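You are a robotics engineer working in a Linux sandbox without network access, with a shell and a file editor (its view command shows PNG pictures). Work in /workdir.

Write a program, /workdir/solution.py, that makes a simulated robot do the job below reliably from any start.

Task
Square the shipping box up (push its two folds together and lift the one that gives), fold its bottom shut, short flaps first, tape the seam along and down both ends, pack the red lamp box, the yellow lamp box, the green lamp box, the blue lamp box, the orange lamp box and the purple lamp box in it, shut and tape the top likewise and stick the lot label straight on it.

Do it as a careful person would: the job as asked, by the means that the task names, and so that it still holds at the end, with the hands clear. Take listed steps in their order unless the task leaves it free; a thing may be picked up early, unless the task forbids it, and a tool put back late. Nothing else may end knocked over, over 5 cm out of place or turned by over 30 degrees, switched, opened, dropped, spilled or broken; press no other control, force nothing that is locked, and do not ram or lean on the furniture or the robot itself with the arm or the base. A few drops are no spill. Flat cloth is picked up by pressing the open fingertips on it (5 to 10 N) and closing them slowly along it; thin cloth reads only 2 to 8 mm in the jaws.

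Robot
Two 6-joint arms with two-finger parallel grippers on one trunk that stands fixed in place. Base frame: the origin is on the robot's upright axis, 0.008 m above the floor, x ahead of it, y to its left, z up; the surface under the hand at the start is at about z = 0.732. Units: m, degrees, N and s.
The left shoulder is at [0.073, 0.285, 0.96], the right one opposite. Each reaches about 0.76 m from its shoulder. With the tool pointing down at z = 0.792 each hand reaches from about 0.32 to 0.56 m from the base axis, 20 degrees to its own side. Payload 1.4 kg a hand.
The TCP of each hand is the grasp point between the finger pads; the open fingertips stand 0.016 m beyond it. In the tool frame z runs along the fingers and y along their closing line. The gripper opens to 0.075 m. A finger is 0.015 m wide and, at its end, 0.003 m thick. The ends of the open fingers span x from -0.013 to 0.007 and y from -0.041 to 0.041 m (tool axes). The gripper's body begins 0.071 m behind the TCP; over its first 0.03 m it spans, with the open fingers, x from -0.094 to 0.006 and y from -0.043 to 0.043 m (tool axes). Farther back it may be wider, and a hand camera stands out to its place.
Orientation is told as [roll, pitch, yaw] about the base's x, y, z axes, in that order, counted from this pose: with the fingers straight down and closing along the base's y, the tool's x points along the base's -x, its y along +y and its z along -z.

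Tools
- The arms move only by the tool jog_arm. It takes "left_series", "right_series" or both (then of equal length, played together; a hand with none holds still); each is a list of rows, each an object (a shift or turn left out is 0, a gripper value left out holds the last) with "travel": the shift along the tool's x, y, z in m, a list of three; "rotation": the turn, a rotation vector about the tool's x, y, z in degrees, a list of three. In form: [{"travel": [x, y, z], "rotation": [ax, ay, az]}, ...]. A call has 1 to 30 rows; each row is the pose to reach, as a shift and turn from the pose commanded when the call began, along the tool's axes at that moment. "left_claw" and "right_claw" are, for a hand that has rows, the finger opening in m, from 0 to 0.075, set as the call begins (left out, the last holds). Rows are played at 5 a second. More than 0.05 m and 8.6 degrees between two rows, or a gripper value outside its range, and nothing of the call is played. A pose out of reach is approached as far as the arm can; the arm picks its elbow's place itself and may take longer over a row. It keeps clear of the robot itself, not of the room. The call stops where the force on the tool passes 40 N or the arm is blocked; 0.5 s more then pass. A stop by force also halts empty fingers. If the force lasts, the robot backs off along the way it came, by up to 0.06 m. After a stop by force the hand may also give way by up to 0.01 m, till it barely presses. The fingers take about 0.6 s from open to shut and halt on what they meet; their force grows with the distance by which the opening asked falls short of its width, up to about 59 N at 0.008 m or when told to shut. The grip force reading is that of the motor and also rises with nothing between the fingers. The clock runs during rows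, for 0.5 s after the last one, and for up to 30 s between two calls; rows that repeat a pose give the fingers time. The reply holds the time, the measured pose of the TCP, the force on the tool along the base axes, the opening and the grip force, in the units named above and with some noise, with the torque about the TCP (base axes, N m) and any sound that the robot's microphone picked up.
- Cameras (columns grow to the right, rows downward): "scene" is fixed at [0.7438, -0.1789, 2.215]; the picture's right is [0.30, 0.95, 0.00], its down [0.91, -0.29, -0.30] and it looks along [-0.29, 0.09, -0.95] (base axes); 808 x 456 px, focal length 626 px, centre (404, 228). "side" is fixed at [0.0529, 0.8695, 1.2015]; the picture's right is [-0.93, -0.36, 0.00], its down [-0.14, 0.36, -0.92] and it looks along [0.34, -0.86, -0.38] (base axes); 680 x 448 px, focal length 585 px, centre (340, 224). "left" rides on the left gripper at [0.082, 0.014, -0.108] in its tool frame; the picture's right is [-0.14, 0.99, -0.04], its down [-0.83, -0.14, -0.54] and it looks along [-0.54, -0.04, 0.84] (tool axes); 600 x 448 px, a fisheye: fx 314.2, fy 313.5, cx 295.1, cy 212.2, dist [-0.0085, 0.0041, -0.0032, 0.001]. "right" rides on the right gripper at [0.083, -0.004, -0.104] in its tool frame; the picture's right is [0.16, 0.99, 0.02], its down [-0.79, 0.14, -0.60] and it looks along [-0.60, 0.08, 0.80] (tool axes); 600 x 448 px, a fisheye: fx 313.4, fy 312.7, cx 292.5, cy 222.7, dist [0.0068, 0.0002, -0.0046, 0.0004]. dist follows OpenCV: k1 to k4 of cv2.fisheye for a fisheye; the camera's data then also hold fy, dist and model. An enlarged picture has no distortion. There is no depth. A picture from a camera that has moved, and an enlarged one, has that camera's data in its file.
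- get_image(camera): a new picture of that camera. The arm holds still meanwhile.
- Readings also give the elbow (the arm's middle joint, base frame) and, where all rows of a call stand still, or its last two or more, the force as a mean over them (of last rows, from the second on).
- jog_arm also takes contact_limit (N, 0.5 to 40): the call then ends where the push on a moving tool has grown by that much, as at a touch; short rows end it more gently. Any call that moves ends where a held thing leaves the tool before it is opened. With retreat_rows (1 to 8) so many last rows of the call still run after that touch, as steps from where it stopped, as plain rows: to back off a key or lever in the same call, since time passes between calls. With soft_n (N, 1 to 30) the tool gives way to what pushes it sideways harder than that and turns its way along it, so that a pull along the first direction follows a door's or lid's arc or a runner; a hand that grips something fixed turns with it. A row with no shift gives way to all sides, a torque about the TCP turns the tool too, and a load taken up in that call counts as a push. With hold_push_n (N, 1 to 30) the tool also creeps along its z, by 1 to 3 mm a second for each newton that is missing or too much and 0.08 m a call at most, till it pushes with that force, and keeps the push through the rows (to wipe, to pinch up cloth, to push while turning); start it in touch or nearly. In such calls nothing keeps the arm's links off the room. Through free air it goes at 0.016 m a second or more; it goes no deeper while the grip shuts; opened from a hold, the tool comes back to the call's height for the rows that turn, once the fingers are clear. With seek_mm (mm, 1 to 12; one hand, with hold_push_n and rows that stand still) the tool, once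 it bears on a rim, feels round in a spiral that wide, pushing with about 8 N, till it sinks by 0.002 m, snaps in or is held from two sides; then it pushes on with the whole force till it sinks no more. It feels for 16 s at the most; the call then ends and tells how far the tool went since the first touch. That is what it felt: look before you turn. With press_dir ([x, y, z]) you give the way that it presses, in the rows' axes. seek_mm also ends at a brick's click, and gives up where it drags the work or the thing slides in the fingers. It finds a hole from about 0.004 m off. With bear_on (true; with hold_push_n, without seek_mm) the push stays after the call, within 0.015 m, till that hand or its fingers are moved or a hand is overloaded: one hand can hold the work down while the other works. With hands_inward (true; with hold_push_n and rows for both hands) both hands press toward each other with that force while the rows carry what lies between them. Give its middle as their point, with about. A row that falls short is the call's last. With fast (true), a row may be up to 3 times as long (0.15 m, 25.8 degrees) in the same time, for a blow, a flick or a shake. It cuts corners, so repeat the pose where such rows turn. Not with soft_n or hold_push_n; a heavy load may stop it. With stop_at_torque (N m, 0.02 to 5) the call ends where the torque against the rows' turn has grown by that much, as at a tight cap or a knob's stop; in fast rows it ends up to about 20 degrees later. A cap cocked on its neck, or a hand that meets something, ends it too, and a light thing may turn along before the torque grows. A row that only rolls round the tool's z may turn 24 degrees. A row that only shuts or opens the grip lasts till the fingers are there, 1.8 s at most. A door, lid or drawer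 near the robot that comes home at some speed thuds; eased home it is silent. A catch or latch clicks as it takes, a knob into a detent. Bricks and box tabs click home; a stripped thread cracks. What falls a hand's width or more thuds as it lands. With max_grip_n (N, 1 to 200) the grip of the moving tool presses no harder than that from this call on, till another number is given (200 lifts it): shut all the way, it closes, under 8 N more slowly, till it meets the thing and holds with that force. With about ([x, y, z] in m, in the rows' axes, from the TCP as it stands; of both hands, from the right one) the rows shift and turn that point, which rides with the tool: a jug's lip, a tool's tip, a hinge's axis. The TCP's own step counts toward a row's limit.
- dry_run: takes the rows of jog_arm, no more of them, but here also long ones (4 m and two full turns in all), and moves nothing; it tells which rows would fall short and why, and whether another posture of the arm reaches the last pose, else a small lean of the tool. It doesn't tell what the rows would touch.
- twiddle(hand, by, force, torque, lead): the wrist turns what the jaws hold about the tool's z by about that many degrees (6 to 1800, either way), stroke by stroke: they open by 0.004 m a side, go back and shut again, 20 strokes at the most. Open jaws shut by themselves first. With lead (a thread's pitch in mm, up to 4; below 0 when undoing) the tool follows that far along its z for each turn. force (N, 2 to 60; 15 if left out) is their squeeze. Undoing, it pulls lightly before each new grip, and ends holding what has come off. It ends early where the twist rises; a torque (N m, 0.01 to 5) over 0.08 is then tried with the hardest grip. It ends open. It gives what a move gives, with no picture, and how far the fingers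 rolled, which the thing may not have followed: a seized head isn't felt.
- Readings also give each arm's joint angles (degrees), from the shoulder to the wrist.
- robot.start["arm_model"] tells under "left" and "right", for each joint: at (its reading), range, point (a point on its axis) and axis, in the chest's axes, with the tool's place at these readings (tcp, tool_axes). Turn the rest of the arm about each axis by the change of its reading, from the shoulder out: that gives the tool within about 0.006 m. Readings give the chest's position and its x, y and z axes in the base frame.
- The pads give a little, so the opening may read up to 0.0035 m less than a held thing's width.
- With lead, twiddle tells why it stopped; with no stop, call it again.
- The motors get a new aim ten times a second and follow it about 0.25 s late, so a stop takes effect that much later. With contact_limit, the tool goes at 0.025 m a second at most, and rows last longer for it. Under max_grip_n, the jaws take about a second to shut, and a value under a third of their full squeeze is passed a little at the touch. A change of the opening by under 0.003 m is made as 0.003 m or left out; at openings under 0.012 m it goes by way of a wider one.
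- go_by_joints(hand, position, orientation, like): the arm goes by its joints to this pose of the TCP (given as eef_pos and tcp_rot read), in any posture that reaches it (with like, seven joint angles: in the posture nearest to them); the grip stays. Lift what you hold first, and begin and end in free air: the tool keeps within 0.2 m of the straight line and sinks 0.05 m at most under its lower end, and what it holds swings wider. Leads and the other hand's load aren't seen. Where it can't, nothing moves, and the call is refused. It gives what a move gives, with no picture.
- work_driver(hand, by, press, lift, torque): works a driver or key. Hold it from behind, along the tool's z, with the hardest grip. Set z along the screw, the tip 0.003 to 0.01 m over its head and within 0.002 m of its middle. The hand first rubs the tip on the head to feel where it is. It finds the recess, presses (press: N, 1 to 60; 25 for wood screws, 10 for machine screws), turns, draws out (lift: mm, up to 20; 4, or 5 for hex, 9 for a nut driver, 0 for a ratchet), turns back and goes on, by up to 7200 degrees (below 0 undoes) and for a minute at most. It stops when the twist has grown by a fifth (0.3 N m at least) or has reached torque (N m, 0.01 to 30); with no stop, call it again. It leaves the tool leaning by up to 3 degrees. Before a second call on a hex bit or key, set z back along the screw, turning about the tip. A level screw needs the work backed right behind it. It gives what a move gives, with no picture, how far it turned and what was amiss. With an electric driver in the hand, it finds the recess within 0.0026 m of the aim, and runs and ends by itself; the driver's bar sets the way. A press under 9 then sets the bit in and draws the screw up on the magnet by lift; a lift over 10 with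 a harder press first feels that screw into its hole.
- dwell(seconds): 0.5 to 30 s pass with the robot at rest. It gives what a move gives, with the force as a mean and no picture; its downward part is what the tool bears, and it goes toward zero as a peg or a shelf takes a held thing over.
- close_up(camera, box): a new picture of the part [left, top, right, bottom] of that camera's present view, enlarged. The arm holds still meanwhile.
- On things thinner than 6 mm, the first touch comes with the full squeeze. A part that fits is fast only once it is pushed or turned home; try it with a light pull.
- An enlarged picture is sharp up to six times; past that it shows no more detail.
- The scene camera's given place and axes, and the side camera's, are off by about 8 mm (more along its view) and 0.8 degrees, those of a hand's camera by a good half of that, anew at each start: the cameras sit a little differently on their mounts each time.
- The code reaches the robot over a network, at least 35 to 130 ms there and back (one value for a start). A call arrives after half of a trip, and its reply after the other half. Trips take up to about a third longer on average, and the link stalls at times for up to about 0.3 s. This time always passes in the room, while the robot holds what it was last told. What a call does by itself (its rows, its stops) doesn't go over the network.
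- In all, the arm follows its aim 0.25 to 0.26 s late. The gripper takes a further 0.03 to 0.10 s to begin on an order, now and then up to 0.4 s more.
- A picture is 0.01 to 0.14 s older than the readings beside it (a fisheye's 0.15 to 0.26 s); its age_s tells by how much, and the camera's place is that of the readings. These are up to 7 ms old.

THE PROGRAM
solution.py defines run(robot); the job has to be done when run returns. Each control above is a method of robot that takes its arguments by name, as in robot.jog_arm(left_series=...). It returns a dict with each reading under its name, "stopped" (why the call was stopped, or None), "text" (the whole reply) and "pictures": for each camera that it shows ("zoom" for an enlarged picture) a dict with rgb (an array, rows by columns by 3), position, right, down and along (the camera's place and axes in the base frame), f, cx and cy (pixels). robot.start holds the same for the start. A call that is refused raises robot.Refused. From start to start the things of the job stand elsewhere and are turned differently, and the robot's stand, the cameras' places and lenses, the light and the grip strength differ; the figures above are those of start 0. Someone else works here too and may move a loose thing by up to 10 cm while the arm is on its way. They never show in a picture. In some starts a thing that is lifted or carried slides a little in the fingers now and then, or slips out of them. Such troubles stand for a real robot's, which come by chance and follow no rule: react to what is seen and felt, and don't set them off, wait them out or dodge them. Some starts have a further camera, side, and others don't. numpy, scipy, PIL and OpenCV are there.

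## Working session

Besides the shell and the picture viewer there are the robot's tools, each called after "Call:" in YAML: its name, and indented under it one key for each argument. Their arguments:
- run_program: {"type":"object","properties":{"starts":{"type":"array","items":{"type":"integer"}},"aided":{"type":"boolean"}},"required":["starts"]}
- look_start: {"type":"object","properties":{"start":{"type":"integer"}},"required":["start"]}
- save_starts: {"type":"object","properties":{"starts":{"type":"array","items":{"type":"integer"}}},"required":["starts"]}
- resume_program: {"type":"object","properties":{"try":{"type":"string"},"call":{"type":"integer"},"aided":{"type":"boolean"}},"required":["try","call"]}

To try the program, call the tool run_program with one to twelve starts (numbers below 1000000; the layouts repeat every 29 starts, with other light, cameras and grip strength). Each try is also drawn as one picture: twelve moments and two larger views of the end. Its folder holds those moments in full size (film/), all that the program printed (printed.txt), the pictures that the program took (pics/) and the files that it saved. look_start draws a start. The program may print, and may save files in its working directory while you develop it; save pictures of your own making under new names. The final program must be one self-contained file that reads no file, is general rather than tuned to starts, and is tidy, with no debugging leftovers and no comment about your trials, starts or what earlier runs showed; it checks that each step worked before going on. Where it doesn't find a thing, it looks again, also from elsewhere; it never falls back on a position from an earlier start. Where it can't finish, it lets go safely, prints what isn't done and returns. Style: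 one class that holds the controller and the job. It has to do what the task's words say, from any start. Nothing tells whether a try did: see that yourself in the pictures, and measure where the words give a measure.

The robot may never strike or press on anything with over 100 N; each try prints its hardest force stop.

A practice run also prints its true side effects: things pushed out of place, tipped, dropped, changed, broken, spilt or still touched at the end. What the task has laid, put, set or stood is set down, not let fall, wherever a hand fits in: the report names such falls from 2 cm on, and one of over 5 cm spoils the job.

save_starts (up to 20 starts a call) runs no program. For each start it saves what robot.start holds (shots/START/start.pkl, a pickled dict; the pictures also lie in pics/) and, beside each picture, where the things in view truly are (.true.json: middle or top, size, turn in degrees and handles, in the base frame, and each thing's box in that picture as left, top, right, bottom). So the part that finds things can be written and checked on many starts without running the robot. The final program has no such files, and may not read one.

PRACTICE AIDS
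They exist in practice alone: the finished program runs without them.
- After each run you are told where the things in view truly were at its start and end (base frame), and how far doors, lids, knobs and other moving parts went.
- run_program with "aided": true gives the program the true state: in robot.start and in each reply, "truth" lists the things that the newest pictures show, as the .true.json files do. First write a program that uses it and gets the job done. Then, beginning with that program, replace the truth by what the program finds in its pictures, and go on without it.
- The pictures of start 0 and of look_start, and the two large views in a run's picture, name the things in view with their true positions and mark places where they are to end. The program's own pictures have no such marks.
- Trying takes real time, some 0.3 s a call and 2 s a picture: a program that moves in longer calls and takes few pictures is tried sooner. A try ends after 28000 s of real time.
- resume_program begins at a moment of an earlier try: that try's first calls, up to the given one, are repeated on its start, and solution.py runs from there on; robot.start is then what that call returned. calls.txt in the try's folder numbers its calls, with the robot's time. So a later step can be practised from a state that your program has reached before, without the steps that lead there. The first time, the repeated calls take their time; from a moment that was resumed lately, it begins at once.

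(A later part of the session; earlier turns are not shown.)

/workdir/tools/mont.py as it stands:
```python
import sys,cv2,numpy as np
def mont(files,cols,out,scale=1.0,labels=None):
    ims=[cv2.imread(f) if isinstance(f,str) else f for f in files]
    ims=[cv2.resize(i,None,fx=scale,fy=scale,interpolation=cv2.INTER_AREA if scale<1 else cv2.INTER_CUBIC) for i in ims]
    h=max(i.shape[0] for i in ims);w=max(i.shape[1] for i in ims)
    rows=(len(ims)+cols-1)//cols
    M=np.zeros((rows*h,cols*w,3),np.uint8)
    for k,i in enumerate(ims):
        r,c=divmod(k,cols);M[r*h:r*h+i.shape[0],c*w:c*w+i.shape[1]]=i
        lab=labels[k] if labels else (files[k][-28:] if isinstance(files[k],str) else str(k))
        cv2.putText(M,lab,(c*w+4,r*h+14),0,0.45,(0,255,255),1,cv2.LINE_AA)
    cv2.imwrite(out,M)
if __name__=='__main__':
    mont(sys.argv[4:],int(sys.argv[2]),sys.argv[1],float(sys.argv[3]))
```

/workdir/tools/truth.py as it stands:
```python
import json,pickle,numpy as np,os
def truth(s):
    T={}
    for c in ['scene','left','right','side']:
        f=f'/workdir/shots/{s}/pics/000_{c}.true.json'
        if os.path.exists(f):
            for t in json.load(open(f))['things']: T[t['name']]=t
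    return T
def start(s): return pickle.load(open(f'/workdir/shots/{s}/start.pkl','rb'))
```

View /workdir/view/a.png

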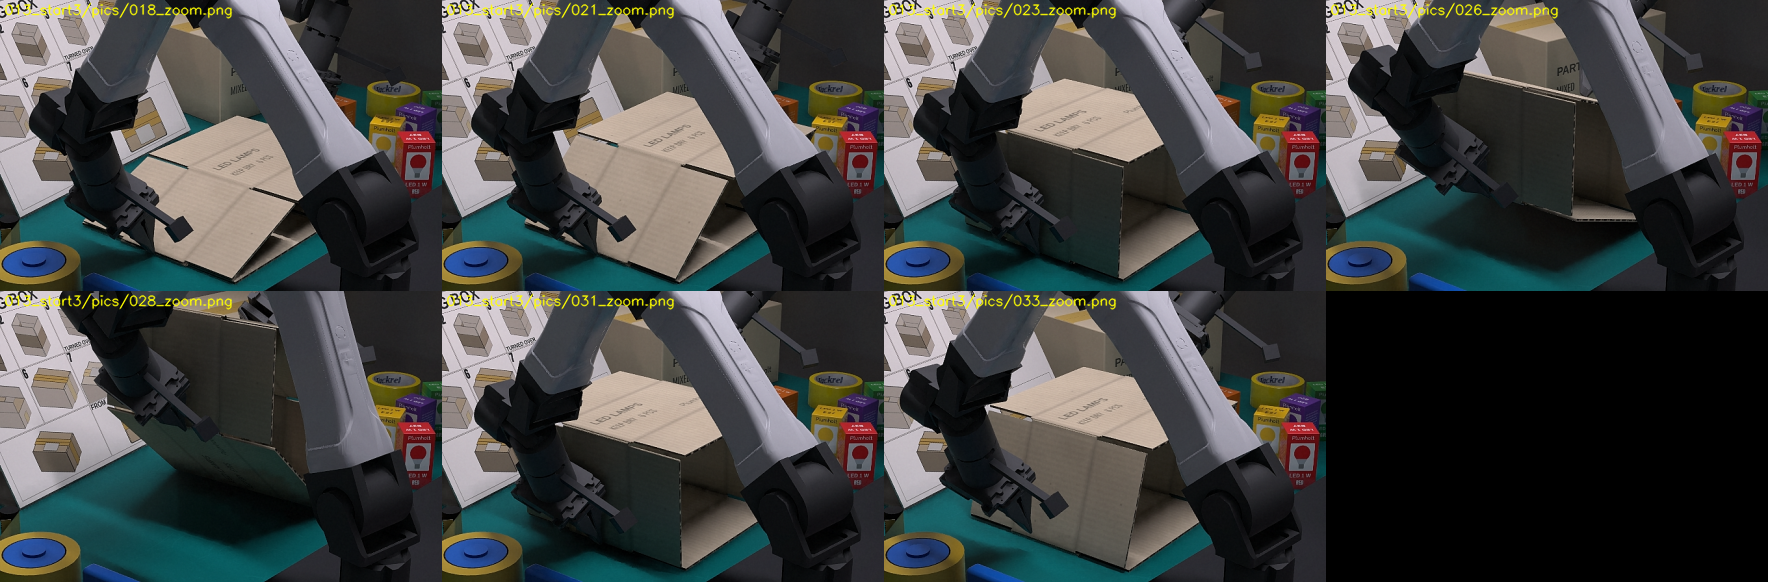

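```bash
cd /workdir && ls exp tools runs && cat exp/lib0.py
```

```text
exp:
e1.py
e2.py
e3.py
e4.py
e5.py
e6.py
e7.py
lib0.py

runs:
003_start0
004_start5
005_start0
006_start12
007_start28
008_start28
009_start28
010_start28
011_start13
011_start28
011_start3
012_start28
013_start3

tools:
cam.py
last.sh
mk.py
mont.py
truth.py
import numpy as np, cv2, pickle, time
from scipy.spatial.transform import Rotation as Rot
np.set_printoptions(precision=4,suppress=True,linewidth=170)
_f=open('out.txt','w') if __name__!='lib0' else None
def P(*a): print(*a,file=_f,flush=True)
DOWN=np.diag([-1.,1,-1])
def rv(v,deg=True): return Rot.from_rotvec(np.asarray(v,float),degrees=deg).as_matrix()
def tov(R): return Rot.from_matrix(R).as_rotvec(degrees=True)
def rpy(r,p,y): return Rot.from_euler('xyz',[r,p,y],degrees=True).as_matrix()@DOWN
def torpy(R): return Rot.from_matrix(R@DOWN).as_euler('xyz',degrees=True)
def unit(v): v=np.asarray(v,float); return v/np.linalg.norm(v)
def V(*a): return np.array(a,float)
def frame(z,y):
    z=unit(z); y=np.asarray(y,float); y=unit(y-z*(y@z)); return np.stack([np.cross(y,z),y,z],1)
def sang(a,b,n): return np.degrees(np.arctan2(np.cross(a,b)@n,a@b-(a@n)*(b@n)))
class Arm:
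    def __init__(s,m,chest=(0,0,0.96)):
        I=[0,1,3,4,5,6]; c=np.array(chest)
        s.q0=np.array(m['at'])[I]; s.rng=np.array(m['range'])[I]
        s.P=np.array(m['point'])[I]+c; s.A=np.array([unit(m['axis'][i]) for i in I])
        s.p0=np.array(m['tcp'])+c
        s.R0=Rot.from_matrix(np.array(m['tool_axes']).T).as_matrix()
        s.W0=s.P[5]+s.A[5]*((s.P[4]-s.P[5])@s.A[5])
        s.w=s.R0.T@(s.W0-s.p0)
        n=s.A[1]; f=lambda v:v-n*(v@n)
        s.l1=np.linalg.norm(f(s.P[2]-s.P[1])); s.l2=np.linalg.norm(f(s.P[3]-s.P[2])); s.l3=np.linalg.norm(f(s.W0-s.P[3]))
        s.e0=np.cross(n,[0,0,1]); s.l0=(s.P[1]-s.P[0])@s.e0
        s.sign=np.array([s.A[0][2],1,1,1,np.sign(s.A[4]@np.cross(n,s.W0-s.P[3])),np.sign(s.A[5]@s.R0[:,2])])
        s.g0=s.geo(s.p0,s.R0)[0]
    def fk(s,q,pts=False):
        R=np.eye(3);t=np.zeros(3);out=[];ax=[]
        for P,A,d in zip(s.P,s.A,np.asarray(q)-s.q0):
            out.append(R@P+t); ax.append(R@A)
            r=rv(A*d); t=R@(P-r@P)+t; R=R@r
        if pts: return R@s.p0+t,R@s.R0,np.array(out),np.array(ax)
        return R@s.p0+t,R@s.R0
    def geo(s,p,R):
        W=p+R@s.w; d=W-s.P[0]; az=np.arctan2(d[1],d[0]); e=V(np.cos(az),np.sin(az),0); n=V(-e[1],e[0],0)
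        z=R[:,2]; u=unit(z-n*(z@n)); a5=np.cross(n,u)
        K=W-s.l3*u; r=(K-s.P[0])@e-s.l0; h=K[2]-s.P[1][2]; D=np.hypot(r,h)
        slack=s.l1+s.l2-D; D=min(D,s.l1+s.l2-1e-6); D=max(D,0.02)
        b=np.arccos(np.clip((s.l1**2+D*D-s.l2**2)/(2*s.l1*D),-1,1)); c=np.arccos(np.clip((s.l2**2+D*D-s.l1**2)/(2*s.l2*D),-1,1))
        el=np.arctan2(h,r); p1=-(el+b); p2=-(el-c); p3=np.arctan2(-u[2],u@e)
        return np.r_[np.degrees([az,p1,p2-p1,p3-p2]),sang(u,z,a5),sang(a5,R[:,0],z)],slack
    def ik(s,p,R):
        g,slack=s.geo(np.asarray(p,float),R)
        mid=s.rng.mean(1); q=(s.q0+s.sign*(g-s.g0)-mid+180)%360-180+mid
        return q,min((q-s.rng[:,0]).min(),(s.rng[:,1]-q).min(),slack*1000)
class Bot:
    def __init__(s,robot,model=None):
        s.robot=robot; s.r=robot.start; s.n=0
        s.model=s.r.get('arm_model') or model; s.truth={t['name']:t for t in s.r.get('truth',[])}; s.cams=dict(s.r['pictures'])
        s.arm={h:Arm(s.model[h]) for h in('left','right')}
        s.log=[]; s.n0=0
        if 'left_eef_pos' in s.r: s.cmd={h:s.pose(h) for h in s.arm}
    def pose(s,h): return np.array(s.r[h+'_eef_pos']),rpy(*s.r[h+'_tcp_rot'])
    def q(s,h): return np.array(s.r[h+'_joint angles'])[[0,1,3,4,5,6]]
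    def call(s,name,**k):
        r=getattr(s.robot,name)(**k); s.n+=1
        if 'left_eef_pos' in r: s.r=r
        if 'truth' in r: s.truth={t['name']:t for t in r['truth']}
        s.log.append((name,k,{a:b for a,b in r.items() if a!='pictures'},dict(s.cmd)))
        return r
    def show(s,tag='',hands=('left','right')):
        for h in hands:
            p,R=s.pose(h);c,C=s.cmd[h]
            P(f'[{s.n}] {tag} {h[0]} p',p,'err mm',np.round((p-c)*1000,1),'deg',np.round(tov(R@C.T),1),'F',s.r[h+'_ft_force'],'w',s.r[h+'_gripper_width'],s.r['stopped'] or '')
    def pic(s,cam): return s.call('get_image',camera=cam)['pictures'][cam]
    def zoom(s,cam,X,size,info=None):
        if cam not in s.cams: s.cams[cam]=s.pic(cam)
        p=s.cams[cam]; d=np.asarray(X)-p['position']; z=d@p['along']
        u=p['cx']+p['f']*(d@p['right'])/z; v=p['cy']+p['f']*(d@p['down'])/z; a=p['f']*size/z/2
        W,H=2*p['cx'],2*p['cy']; a=min(a,H/2); b=a*W/H; u=np.clip(u,b,W-b); v=np.clip(v,a,H-a)
        return s.call('close_up',camera=cam,box=[int(u-b),int(v-a),int(u+b),int(v+a)])['pictures']['zoom']
    def move(s,step=0.03,turn=7,claw={},opt={},**ways):
        """ways: hand -> list of (p,R) way poses (equal counts)"""
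        ways={h:([w] if isinstance(w,tuple) else list(w)) for h,w in ways.items()}
        rows={h:[] for h in ways}; last={h:s.cmd[h] for h in ways}
        for k in range(len(next(iter(ways.values())))):
            n=1
            for h in ways:
                p,R=ways[h][k]; n=max(n,np.ceil(np.linalg.norm(p-last[h][0])/step-1e-6),np.ceil(np.linalg.norm(tov(R@last[h][1].T))/turn-1e-6))
            for h in ways:
                p,R=ways[h][k]; p=np.asarray(p,float); a,A=last[h]; w=tov(R@A.T)
                rows[h]+=[(a+(p-a)*t,rv(w*t)@A) for t in np.arange(1,n+1)/n]; last[h]=(p,R)
        for h in rows:
            m=[s.arm[h].ik(*x) for x in rows[h]]; i=np.argmin([x[1] for x in m])
            if m[i][1]<0: P('!! out of reach',h,i,len(m),m[i][0].round(0),round(m[i][1],1))
        N=len(next(iter(rows.values())))
        for i in range(0,N,30):
            k=dict(opt)
            for h in rows:
                a,A=s.cmd[h]
                k[h+'_series']=[{'travel':(A.T@(p-a)).tolist(),'rotation':tov(A.T@R).tolist()} for p,R in rows[h][i:i+30]]
                if h in claw: k[h+'_claw']=claw[h]
                s.cmd[h]=rows[h][i:i+30][-1]
            r=s.call('jog_arm',**k)
            if r['stopped']:
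                P('STOP',r['stopped'])
                for h in rows: s.cmd[h]=s.pose(h)
                break
        return r
    def grip(s,h,w,n=3,**opt): return s.move(claw={h:w},opt=opt,**{h:[s.cmd[h]]*n})
    def goj(s,h,p,R):
        q,m=s.arm[h].ik(p,R)
        if m<0: P('!! goj out of reach',h,q,m)
        s.cmd[h]=(np.asarray(p,float),R)
        return s.call('go_by_joints',hand=h,position=list(map(float,p)),orientation=torpy(R).tolist(),like=np.insert(q,2,0).tolist())
    def save(s): pickle.dump(dict(n0=s.n0,log=s.log,cmd=s.cmd,model=s.model),open('log.pkl','wb'))
    def tr(s,*keys):
        o=[]
        for n,t in s.truth.items():
            if n=='shipping box' or any(k in n for k in keys): o.append(f"{n}: {t.get('centre')} yaw {t.get('yaw')} tilt {t.get('tilt')} {t.get('handles','')}")
            elif 'now' in t: o.append(n[13:].replace(' flap','')+f" {t['now']}")
        P('   truth:','; '.join(o))
    def push(s,h,p,R,F,at=None):
        """command that leaves the tool at (p,R) while it exerts F (at the point at)"""
        a=s.arm[h]; q,m=a.ik(p,R)
        if m<0: P('!! push out of reach',h,q.round(0),m)
        p0,R0,Pt,A=a.fk(q,True); at=p if at is None else at
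        tau=np.array([A[i]@np.cross(at-Pt[i],F) for i in range(6)])
        return a.fk(q+np.degrees(tau/KP))
KP=V(80,80,80,10,10,10)
Z=V(0,0,1);X=V(1,0,0);Y=V(0,1,0)
def tip(p,R): return (p-0.016*R[:,2],R)
def project(p,X):
    X=np.asarray(X,float); d=X-p['position']
    x,y,z=d@p['right'],d@p['down'],d@p['along']
    if p.get('model')=='fisheye':
        r=np.hypot(x,y)+1e-12; th=np.arctan2(r,z); k=p['dist']
        td=th*(1+k[0]*th**2+k[1]*th**4+k[2]*th**6+k[3]*th**8)
        return np.stack([p['cx']+p['f']*td*x/r,p['cy']+p['fy']*td*y/r],-1)
    return np.stack([p['cx']+p['f']*x/z,p['cy']+p['f']*y/z],-1)
def hzoom(b,h,Xs,a=40):
    p=b.pic(h)
    for x in Xs:
        u,v=project(p,x); u=np.clip(u,a*4/3,600-a*4/3); v=np.clip(v,a,448-a)
        b.call('close_up',camera=h,box=[int(u-a*4/3),int(v-a),int(u+a*4/3),int(v+a)])
def tp(b,h): p,R=b.pose(h); return p+0.016*R[:,2]
def cs(t,e1,e2): return np.cos(np.radians(t))*e1+np.sin(np.radians(t))*e2
def short(b):
    t=b.truth; s=t.get('shipping box',{})
    P(f'  [{b.n}]',s.get('centre'),s.get('yaw'),s.get('tilt'),'th',[v['now'] for k,v in t.items() if 'wall' in k][:2],' '.join(k[13]+k.split()[3][0]+'='+str(v['now']) for k,v in sorted(t.items()) if 'flap' in k))
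```

```bash
cd /workdir && cat exp/e7.py && cat tools/mk.py tools/last.sh && ls runs/013_start3 runs/013_start3/film && cat runs/013_start3/calls.txt
```

```text
def run(robot):
    b=Bot(robot)
    t=b.truth['shipping box inside']; yaw=t['yaw']; u=cs(yaw,X,Y); a=np.cross(Z,u)
    c=V(*t['top'])+0.049*a; c[2]=b.truth['red lamp box']['foot_top_z'][0]
    def ori(tilt,lean=8): return rv(u*lean)@rv(a*tilt)@frame(-Z,-u)
    def look(): b.zoom('side',c+0.1*Z+0.05*u,0.4); short(b)
    L=c-0.125*u; Rr=c+0.272*u
    b.move(left=tip(L+0.15*Z,ori(-22)),right=tip(Rr+0.15*Z,ori(3,15)),claw={'left':0,'right':0})
    b.move(left=tip(L-0.008*Z,ori(-22)),right=tip(Rr-0.008*Z,ori(3)),step=0.015)
    zl,zr=tp(b,'left')[2],tp(b,'right')[2]; P(c,zl,zr)
    L=c-0.111*u; L[2]=zl; Rr[2]=zr+0.008; goal=Rr.copy()
    for i in range(4):
        b.move(left=b.push('left',*tip(L,ori(-22)),-4*Z+2*u,L),right=tip(goal,ori(3)),step=0.005)
        e=Rr[2]-tp(b,'right')[2]; P('servo',e); goal[2]+=0.7*e
        if abs(e)<0.001: break
    def hold(L,Rr,tl,tr,f,lean,down=3):
        d=unit(Rr-L); return b.push('left',*tip(L,ori(-tl,lean[0])),f*d-down*Z,L),b.push('right',*tip(Rr,ori(tr,lean[1])),-f*d,Rr)
    def play(W,**k): b.move(left=[w[0] for w in W],right=[w[1] for w in W],**k); D=np.linalg.norm(tp(b,'left')-tp(b,'right')); P(b.n,round(D,4),tp(b,'left'),tp(b,'right'),b.r['left_ft_force'],b.r['right_ft_force']); return D
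    Rr=L+0.372*u; Rr[2]=zr+0.008
    play([hold(L,Rr,22,3,5,(8,8))],step=0.006)
    L,Rr=tp(b,'left'),tp(b,'right'); D0=np.linalg.norm(Rr-L); u=unit((Rr-L)*[1,1,0]); Rr=L+D0*cs(9,u,Z)
    D0=play([hold(L,Rr,28,15,6,(8,15))],step=0.008,turn=3)
    for f in [9,12,15,18,21,24,27]:
        D=play([hold(L,Rr,28,15,f,(8,15))],step=0.008,turn=3)
        if D<D0-0.006: break
        D0=D
    P('gave at',f); look()
    H=L+0.223*u+0.003*Z
    def W(th,ph): return hold(H+0.222*cs(180-ph,u,Z)-0.003*Z,H+0.149*cs(th,u,Z),np.interp(ph,[0,15],[28,40]),np.interp(th,[25,90],[15,45]),np.interp(th,[25,60],[6,3]),(np.interp(ph,[0,45],[8,20]),np.interp(th,[25,90],[15,25])),3 if ph==0 else 0)
    for ths in [(25,30,40,50),(60,70,80,88)]: play([W(t,0) for t in ths],step=0.01,turn=4); look()
    for phs in [(5,10,20),(30,40),(30,20,10,0)]: play([W(88,p) for p in phs],step=0.01,turn=4); look()
    b.move(left=tip(L-0.02*u+0.03*Z,ori(-28)),right=tip(H+0.15*Z+0.06*u,ori(45,25)),step=0.01); look()
    b.save()
import sys,pickle,glob,numpy as np
src=open('/workdir/exp/lib0.py').read()
if len(sys.argv)>2:
    d=glob.glob(f'/workdir/runs/{sys.argv[2]}*')[0]; D=pickle.load(open(d+'/log.pkl','rb'))
    n0=D.get('n0',0); n=int(sys.argv[3]) if len(sys.argv)>3 else n0+len(D['log'])
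    cmd=D['log'][n-n0-1][3]
    src+=f"\nMODEL={D['model']!r}\nCMD={ {h:(np.asarray(c[0]).tolist(),c[1].tolist()) for h,c in cmd.items()}!r}\n"
    src+=f"""_B=Bot
class Bot(_B):
    def __init__(s,robot):
        _B.__init__(s,robot,MODEL); s.n=s.n0={n}
        s.cmd={{h:(np.array(c[0]),np.array(c[1])) for h,c in CMD.items()}}
"""
    print(d,n)
open('/workdir/solution.py','w').write(src+open(f'/workdir/exp/{sys.argv[1]}.py').read())
#!/bin/bash
# usage: last.sh cols scale [pattern]
cd /workdir; d=$(ls -d runs/* | tail -1); echo $d; cat $d/out.txt 2>/dev/null | cut -c1-330
python3 tools/mont.py view/a.png ${1:-3} ${2:-0.8} $(ls $d/pics/*${3}*.png | grep -v /000_)
runs/013_start3:
calls.txt
film
film.png
log.pkl
out.txt
pics
printed.txt
solution.py

runs/013_start3/film:
00_0s.png
01_5s.png
02_5s.png
03_10s.png
04_16s.png
05_16s.png
06_24s.png
07_24s.png
08_29s.png
09_35s.png
10_35s.png
11_37s.png
1 2.6 s jog_arm
2 5.3 s jog_arm
3 7.0 s jog_arm
4 7.8 s jog_arm
5 8.5 s jog_arm
6 10.5 s jog_arm
7 12.4 s jog_arm
8 13.3 s jog_arm
9 14.3 s jog_arm
10 15.2 s jog_arm
11 16.2 s jog_arm
12 17.2 s jog_arm
13 18.2 s jog_arm
14 19.2 s jog_arm
15 19.2 s close_up
16 23.6 s jog_arm
17 23.7 s close_up
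18 26.4 s jog_arm
19 26.5 s close_up
20 28.9 s jog_arm
21 28.9 s close_up
22 31.1 s jog_arm
23 31.1 s close_up
24 35.3 s jog_arm
25 35.4 s close_up
26 37.3 s jog_arm
27 37.4 s close_up
```

View /workdir/runs/013_start3/film.png

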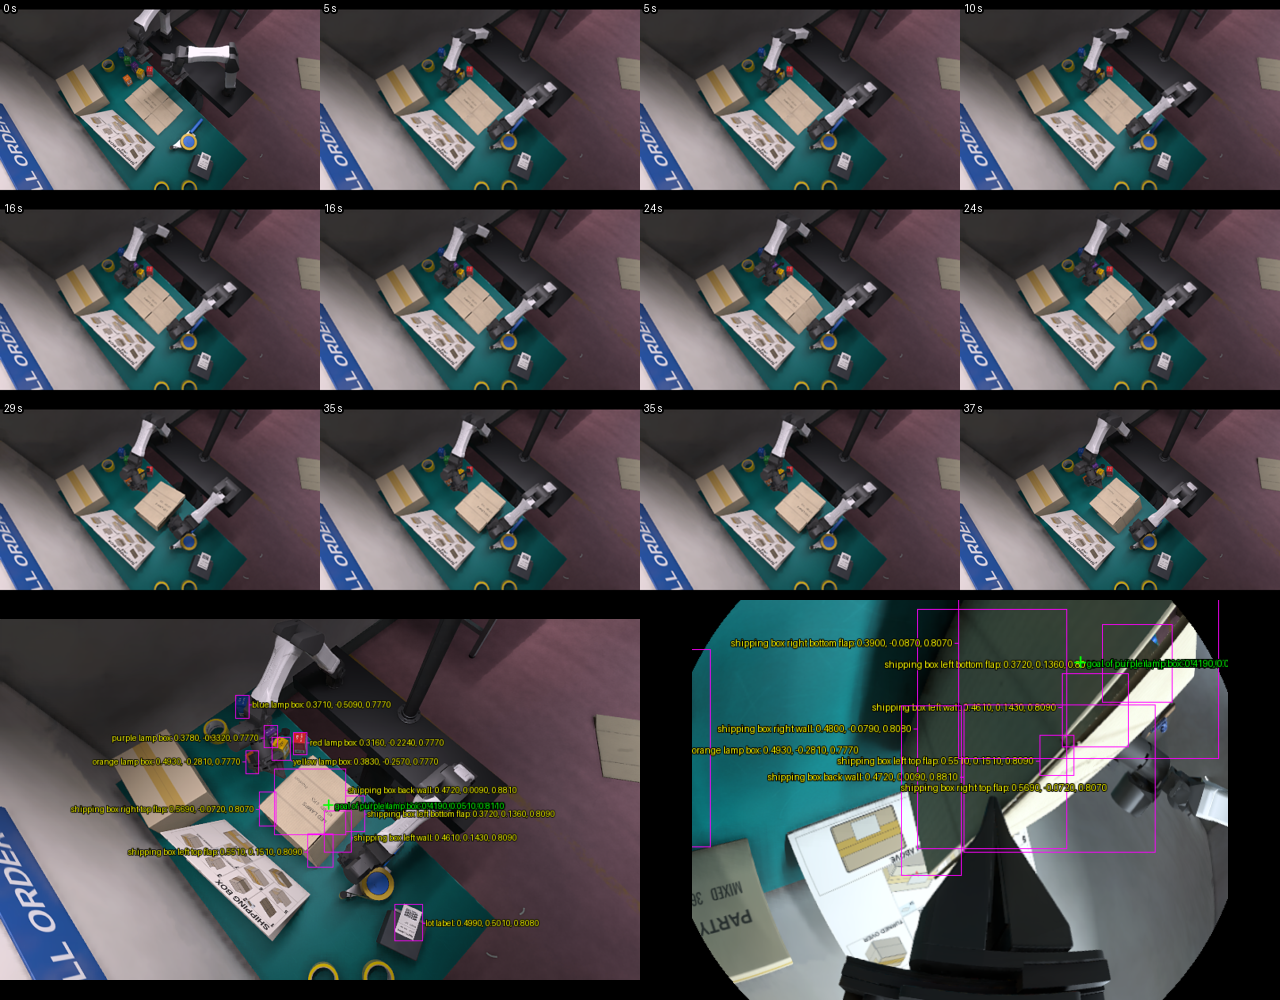

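View /workdir/start0/pics/000_scene.png

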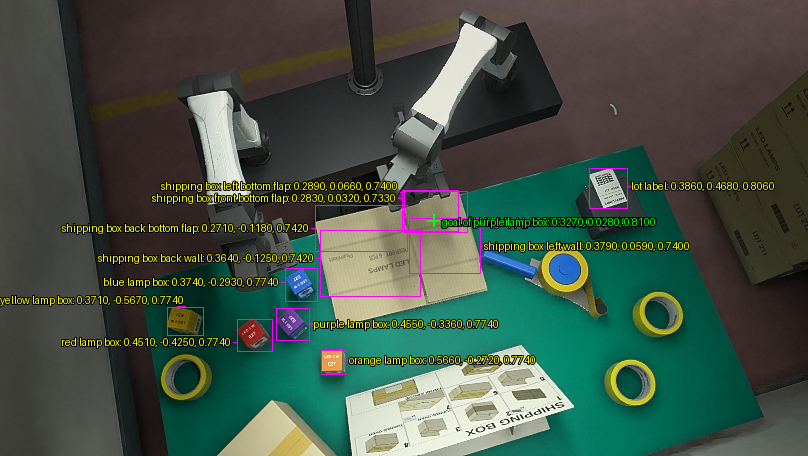

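```bash
cd /workdir && cat runs/013_start3/out.txt | cut -c1-250; python3 -c "
import sys; sys.path.insert(0,'tools')
from truth import *
t=truth(3)
for k,v in t.items(): print(k,{a:b for a,b in v.items() if a not in('name','box')})
"
```

```text
[0.472  0.0697 0.733 ] 0.7289063956754612 0.7334746268052427
servo 0.0050127561564837775
servo 0.0011089945890404573
servo 0.00031275615648374
6 0.3658 [0.4657 0.175  0.7294] [ 0.4815 -0.1902  0.7425] [0.9, 2.8, 1.9] [-4.7, -6.1, 0.7]
7 0.3659 [0.4663 0.1745 0.7297] [ 0.4785 -0.1874  0.7822] [2.7, 5.1, 0.6] [4.5, -5.3, -1.1]
8 0.3633 [0.4663 0.1737 0.7295] [ 0.4782 -0.1856  0.7819] [-0.5, 9.5, 1.4] [-0.6, -9.6, -0.2]
9 0.3609 [0.4662 0.1726 0.7297] [ 0.479  -0.1842  0.7823] [0.3, 11.9, -0.3] [-0.3, -11.3, 0.1]
10 0.3553 [0.4657 0.1714 0.7299] [ 0.4768 -0.1797  0.7837] [-2.4, 13.8, -0.1] [-2.0, -14.3, 0.9]
11 0.3533 [0.4658 0.1707 0.7304] [ 0.4768 -0.1784  0.7843] [-0.8, 17.2, -1.1] [-2.0, -16.4, 1.7]
12 0.3511 [0.4657 0.1697 0.7305] [ 0.4768 -0.1767  0.7864] [-0.6, 19.2, -1.0] [0.4, -19.5, 3.9]
13 0.3489 [0.4657 0.169  0.7306] [ 0.4764 -0.175   0.788 ] [-1.5, 22.3, -0.1] [-4.9, -22.3, 5.0]
14 0.3464 [0.4656 0.1683 0.7318] [ 0.4763 -0.1727  0.7915] [1.5, 27.4, -1.6] [-1.4, -25.5, 5.9]
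gave at 27
  [15] [0.468, 0.064, 0.735] -87.0 0 th [21.7, 21.7] bb=-0.0 lb=-0.0 lt=0.0 rb=-0.0
16 0.3492 [0.4642 0.1745 0.7291] [ 0.4798 -0.1564  0.8395] [0.1, 2.6, 0.3] [2.9, -4.2, 0.1]
  [17] [0.468, 0.064, 0.737] -87.0 1 th [39.9, 39.9] bb=-0.0 lb=-0.0 lt=0.0 rb=-0.0
18 0.2781 [0.4642 0.1749 0.7289] [ 0.4751 -0.0499  0.8922] [-0.5, 3.8, 1.9] [-2.0, -2.2, 2.8]
  [19] [0.47, 0.062, 0.736] -86.0 1 th [88.2, 88.2] lb=-0.0 lt=0.0 rb=-0.0 rt=-0.0
20 0.2225 [0.4658 0.1561 0.8041] [ 0.4752 -0.0476  0.8931] [1.4, 0.8, -2.2] [-0.8, -0.9, 3.0]
  [21] [0.47, 0.054, 0.774] -85.0 21 th [110.3, 110.3] lb=-0.0 lt=0.0 rb=-0.0 rt=-0.0
22 0.1654 [0.4649 0.1172 0.8707] [ 0.4762 -0.0464  0.8922] [-1.5, 1.7, -1.2] [-0.1, -1.9, 0.9]
  [23] [0.468, 0.035, 0.809] -83.0 43 th [131.5, 131.5] bb=-0.0 lb=-0.0 lt=0.0 rb=-0.0
24 0.2662 [0.4621 0.1685 0.729 ] [ 0.4742 -0.046   0.8863] [-0.4, 0.3, 0.1] [-3.8, -1.8, 0.5]
  [25] [0.469, 0.055, 0.736] -85.0 1 th [93.3, 93.3] lb=-0.0 lt=0.0 rb=-0.0 rt=-0.0
  [27] [0.469, 0.055, 0.735] -85.0 0 th [72.3, 72.3] lb=-0.0 lt=0.0 rb=-0.0 rt=-0.0
shipping box {'centre': [0.472, 0.069, 0.735], 'size': [0.22, 0.111, 0.004], 'yaw': -88.0, 'tilt': 0, 'foot_top_z': [0.733, 0.736]}
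red lamp box {'centre': [0.316, -0.224, 0.777], 'size': [0.046, 0.046, 0.088], 'yaw': 42.0, 'tilt': 0, 'foot_top_z': [0.733, 0.821]}
shipping box inside {'top': [0.423, 0.068, 0.811], 'size': [0.208, 0.138], 'yaw': -88.0}
yellow lamp box {'centre': [0.383, -0.257, 0.777], 'size': [0.046, 0.046, 0.088], 'yaw': -160.0, 'tilt': 0, 'foot_top_z': [0.733, 0.821]}
green lamp box {'centre': [0.384, -0.418, 0.777], 'size': [0.046, 0.046, 0.088], 'yaw': -133.0, 'tilt': 0, 'foot_top_z': [0.733, 0.821]}
blue lamp box {'centre': [0.371, -0.509, 0.777], 'size': [0.046, 0.046, 0.088], 'yaw': 38.0, 'tilt': 0, 'foot_top_z': [0.733, 0.821]}
orange lamp box {'centre': [0.493, -0.281, 0.777], 'size': [0.046, 0.046, 0.088], 'yaw': 177.0, 'tilt': 0, 'foot_top_z': [0.733, 0.821]}
purple lamp box {'centre': [0.378, -0.332, 0.777], 'size': [0.046, 0.046, 0.088], 'yaw': -2.0, 'tilt': 0, 'foot_top_z': [0.733, 0.821]}
lot label {'centre': [0.499, 0.501, 0.808], 'size': [0.06, 0.09, 0.0], 'yaw': -67.0, 'tilt': 0, 'foot_top_z': [0.807, 0.809]}
shipping box front bottom flap {'centre': [0.379, 0.066, 0.735], 'handles': [[0.348, 0.101, 0.735]], 'moves': 'turns', 'axis': [-0.03, 1.0, 0.0], 'pivot': [0.417, 0.067, 0.735], 'now': 0.0, 'shut_open': [90.0, 0.0]}
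shipping box back bottom flap {'centre': [0.383, -0.083, 0.744], 'handles': [[0.354, -0.12, 0.744]], 'moves': 'turns', 'axis': [0.03, -1.0, 0.0], 'pivot': [0.421, -0.082, 0.744], 'now': 0.0, 'shut_open': [90.0, 0.0]}
shipping box left bottom flap {'centre': [0.382, 0.102, 0.741], 'handles': [[0.352, 0.077, 0.742]], 'moves': 'turns', 'axis': [0.03, -1.0, 0.03], 'pivot': [0.42, 0.103, 0.741], 'now': 0.0, 'shut_open': [90.0, 0.0]}
shipping box back wall {'centre': [0.477, -0.081, 0.744], 'moves': 'turns', 'axis': [-1.0, -0.03, 0.0], 'pivot': [0.48, -0.191, 0.742], 'now': 178.0, 'shut_open': [90.0, 0.0]}
shipping box left wall {'centre': [0.471, 0.104, 0.741], 'moves': 'turns', 'axis': [-1.0, -0.03, 0.0], 'pivot': [0.474, 0.029, 0.742], 'now': 2.0, 'shut_open': [90.0, 0.0]}
shipping box back top flap {'centre': [0.57, -0.078, 0.744], 'handles': [[0.6, -0.077, 0.744]], 'moves': 'turns', 'axis': [-0.03, 1.0, 0.0], 'pivot': [0.532, -0.079, 0.744], 'now': 0.0, 'shut_open': [90.0, 0.0]}
shipping box left top flap {'centre': [0.561, 0.107, 0.741], 'handles': [[0.591, 0.107, 0.741]], 'moves': 'turns', 'axis': [-0.03, 1.0, -0.03], 'pivot': [0.523, 0.106, 0.741], 'now': 0.0, 'shut_open': [90.0, 0.0]}
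```

```bash
cd /workdir && cat tools/truth.py tools/cam.py; python3 -c "
import sys,json,glob; sys.path.insert(0,'tools')
from truth import *
for s in range(29):
    t=truth(s)
    for k,v in t.items():
        if 'gun' in k or 'tape' in k: print(s,k,{a:b for a,b in v.items() if a not in('name','box')})
"; ls view; ls runs/00[3-7]*/pics
```

```text
import json,pickle,numpy as np,os
def truth(s):
    T={}
    for c in ['scene','left','right','side']:
        f=f'/workdir/shots/{s}/pics/000_{c}.true.json'
        if os.path.exists(f):
            for t in json.load(open(f))['things']: T[t['name']]=t
    return T
def start(s): return pickle.load(open(f'/workdir/shots/{s}/start.pkl','rb'))
import numpy as np, cv2, json
def load(png):
    p=json.load(open(png[:-4]+'.json'))
    p={k:(np.array(v) if isinstance(v,list) else v) for k,v in p.items()}
    p['rgb']=cv2.imread(png)[:,:,::-1].copy()
    return p
def project(p,X):
    X=np.asarray(X,float); d=X-p['position']
    x,y,z=d@p['right'],d@p['down'],d@p['along']
    if p.get('model')=='fisheye':
        r=np.hypot(x,y)+1e-12; th=np.arctan2(r,z); k=p['dist']
        td=th*(1+k[0]*th**2+k[1]*th**4+k[2]*th**6+k[3]*th**8)
        return np.stack([p['cx']+p['f']*td*x/r,p['cy']+p['fy']*td*y/r],-1)
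    return np.stack([p['cx']+p['f']*x/z,p['cy']+p['f']*y/z],-1)
def ray(p,uv):
    uv=np.asarray(uv,float)
    a=(uv[...,0]-p['cx'])/p['f']; b=(uv[...,1]-p['cy'])/p.get('fy',p['f'])
    if p.get('model')=='fisheye':
        td=np.hypot(a,b)+1e-12; th=td.copy(); k=p['dist']
        for _ in range(8): th=td/(1+k[0]*th**2+k[1]*th**4+k[2]*th**6+k[3]*th**8)
        a,b,c=a/td*np.sin(th),b/td*np.sin(th),np.cos(th)
    else: c=np.ones_like(a)
    d=a[...,None]*p['right']+b[...,None]*p['down']+c[...,None]*p['along']
    return d/np.linalg.norm(d,axis=-1,keepdims=True)
def onz(p,uv,z):
    d=ray(p,uv); return p['position']+d*((z-p['position'][2])/d[...,2])[...,None]
def topview(p,z,x0=0.15,x1=0.95,y0=-0.75,y1=0.8,res=0.003):
    xs=np.arange(x1,x0,-res); ys=np.arange(y1,y0,-res)
    G=np.stack(list(np.meshgrid(xs,ys,indexing='ij'))+[np.full((len(xs),len(ys)),z)],-1)
    uv=project(p,G).astype(np.float32)
    return cv2.remap(p['rgb'],uv[...,0],uv[...,1],cv2.INTER_LINEAR)
5 blue tape gun {'centre': [0.568, 0.17, 0.779], 'size': [0.307, 0.125, 0.058], 'yaw': 55.0, 'tilt': 0, 'foot_top_z': [0.75, 0.808], 'handles': [[0.529, 0.083, 0.779]]}
5 packing tape roll {'centre': [0.52, -0.652, 0.772], 'size': [0.098, 0.098, 0.044], 'yaw': 31.0, 'tilt': 0, 'foot_top_z': [0.75, 0.794]}
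12 packing tape roll {'centre': [0.503, -0.576, 0.757], 'size': [0.099, 0.099, 0.047], 'yaw': -43.0, 'tilt': 0, 'foot_top_z': [0.734, 0.781]}
14 blue tape gun {'centre': [0.497, 0.184, 0.766], 'size': [0.307, 0.125, 0.058], 'yaw': -6.0, 'tilt': 0, 'foot_top_z': [0.737, 0.795], 'handles': [[0.402, 0.177, 0.766]]}
18 packing tape roll {'centre': [0.534, -0.518, 0.771], 'size': [0.093, 0.093, 0.045], 'yaw': -16.0, 'tilt': 0, 'foot_top_z': [0.748, 0.793]}
20 packing tape roll {'centre': [0.514, -0.441, 0.768], 'size': [0.098, 0.098, 0.047], 'yaw': 18.0, 'tilt': 0, 'foot_top_z': [0.745, 0.792]}
28 blue tape gun {'centre': [0.404, 0.244, 0.759], 'size': [0.307, 0.125, 0.058], 'yaw': 6.0, 'tilt': 0, 'foot_top_z': [0.73, 0.788], 'handles': [[0.313, 0.218, 0.759]]}
a.png
runs/003_start0/pics:
000_left.json
000_left.png
000_right.json
000_right.png
000_scene.json
000_scene.png
000_side.json
000_side.png
001_zoom.json
001_zoom.png
002_zoom.json
002_zoom.png
003_zoom.json
003_zoom.png
004_zoom.json
004_zoom.png
005_zoom.json
005_zoom.png
006_zoom.json
006_zoom.png

runs/004_start5/pics:
000_left.json
000_left.png
000_right.json
000_right.png
000_scene.json
000_scene.png
000_side.json
000_side.png
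001_zoom.json
001_zoom.png
002_zoom.json
002_zoom.png
003_zoom.json
003_zoom.png
004_zoom.json
004_zoom.png
005_zoom.json
005_zoom.png

runs/005_start0/pics:
000_left.json
000_left.png
000_right.json
000_right.png
000_scene.json
000_scene.png
000_side.json
000_side.png
003_zoom.json
003_zoom.png
006_zoom.json
006_zoom.png
008_zoom.json
008_zoom.png
009_left.json
009_left.png
012_zoom.json
012_zoom.png
014_zoom.json
014_zoom.png
017_zoom.json
017_zoom.png

runs/006_start12/pics:
000_left.json
000_left.png
000_right.json
000_right.png
000_scene.json
000_scene.png
000_side.json
000_side.png
012_zoom.json
012_zoom.png
014_zoom.json
014_zoom.png
017_zoom.json
017_zoom.png
019_zoom.json
019_zoom.png
022_zoom.json
022_zoom.png
024_zoom.json
024_zoom.png
027_zoom.json
027_zoom.png
029_zoom.json
029_zoom.png
032_zoom.json
032_zoom.png

runs/007_start28/pics:
000_left.json
000_left.png
000_right.json
000_right.png
000_scene.json
000_scene.png
000_side.json
000_side.png
005_zoom.json
005_zoom.png
007_zoom.json
007_zoom.png
010_zoom.json
010_zoom.png
012_zoom.json
012_zoom.png
014_zoom.json
014_zoom.png
017_zoom.json
017_zoom.png
019_zoom.json
019_zoom.png
```

```bash
cd /workdir && python3 tools/mont.py view/a.png 3 0.75 runs/003_start0/pics/00[1-6]_zoom.png runs/004_start5/pics/00[1-5]_zoom.png
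```

```text
(no output)
```

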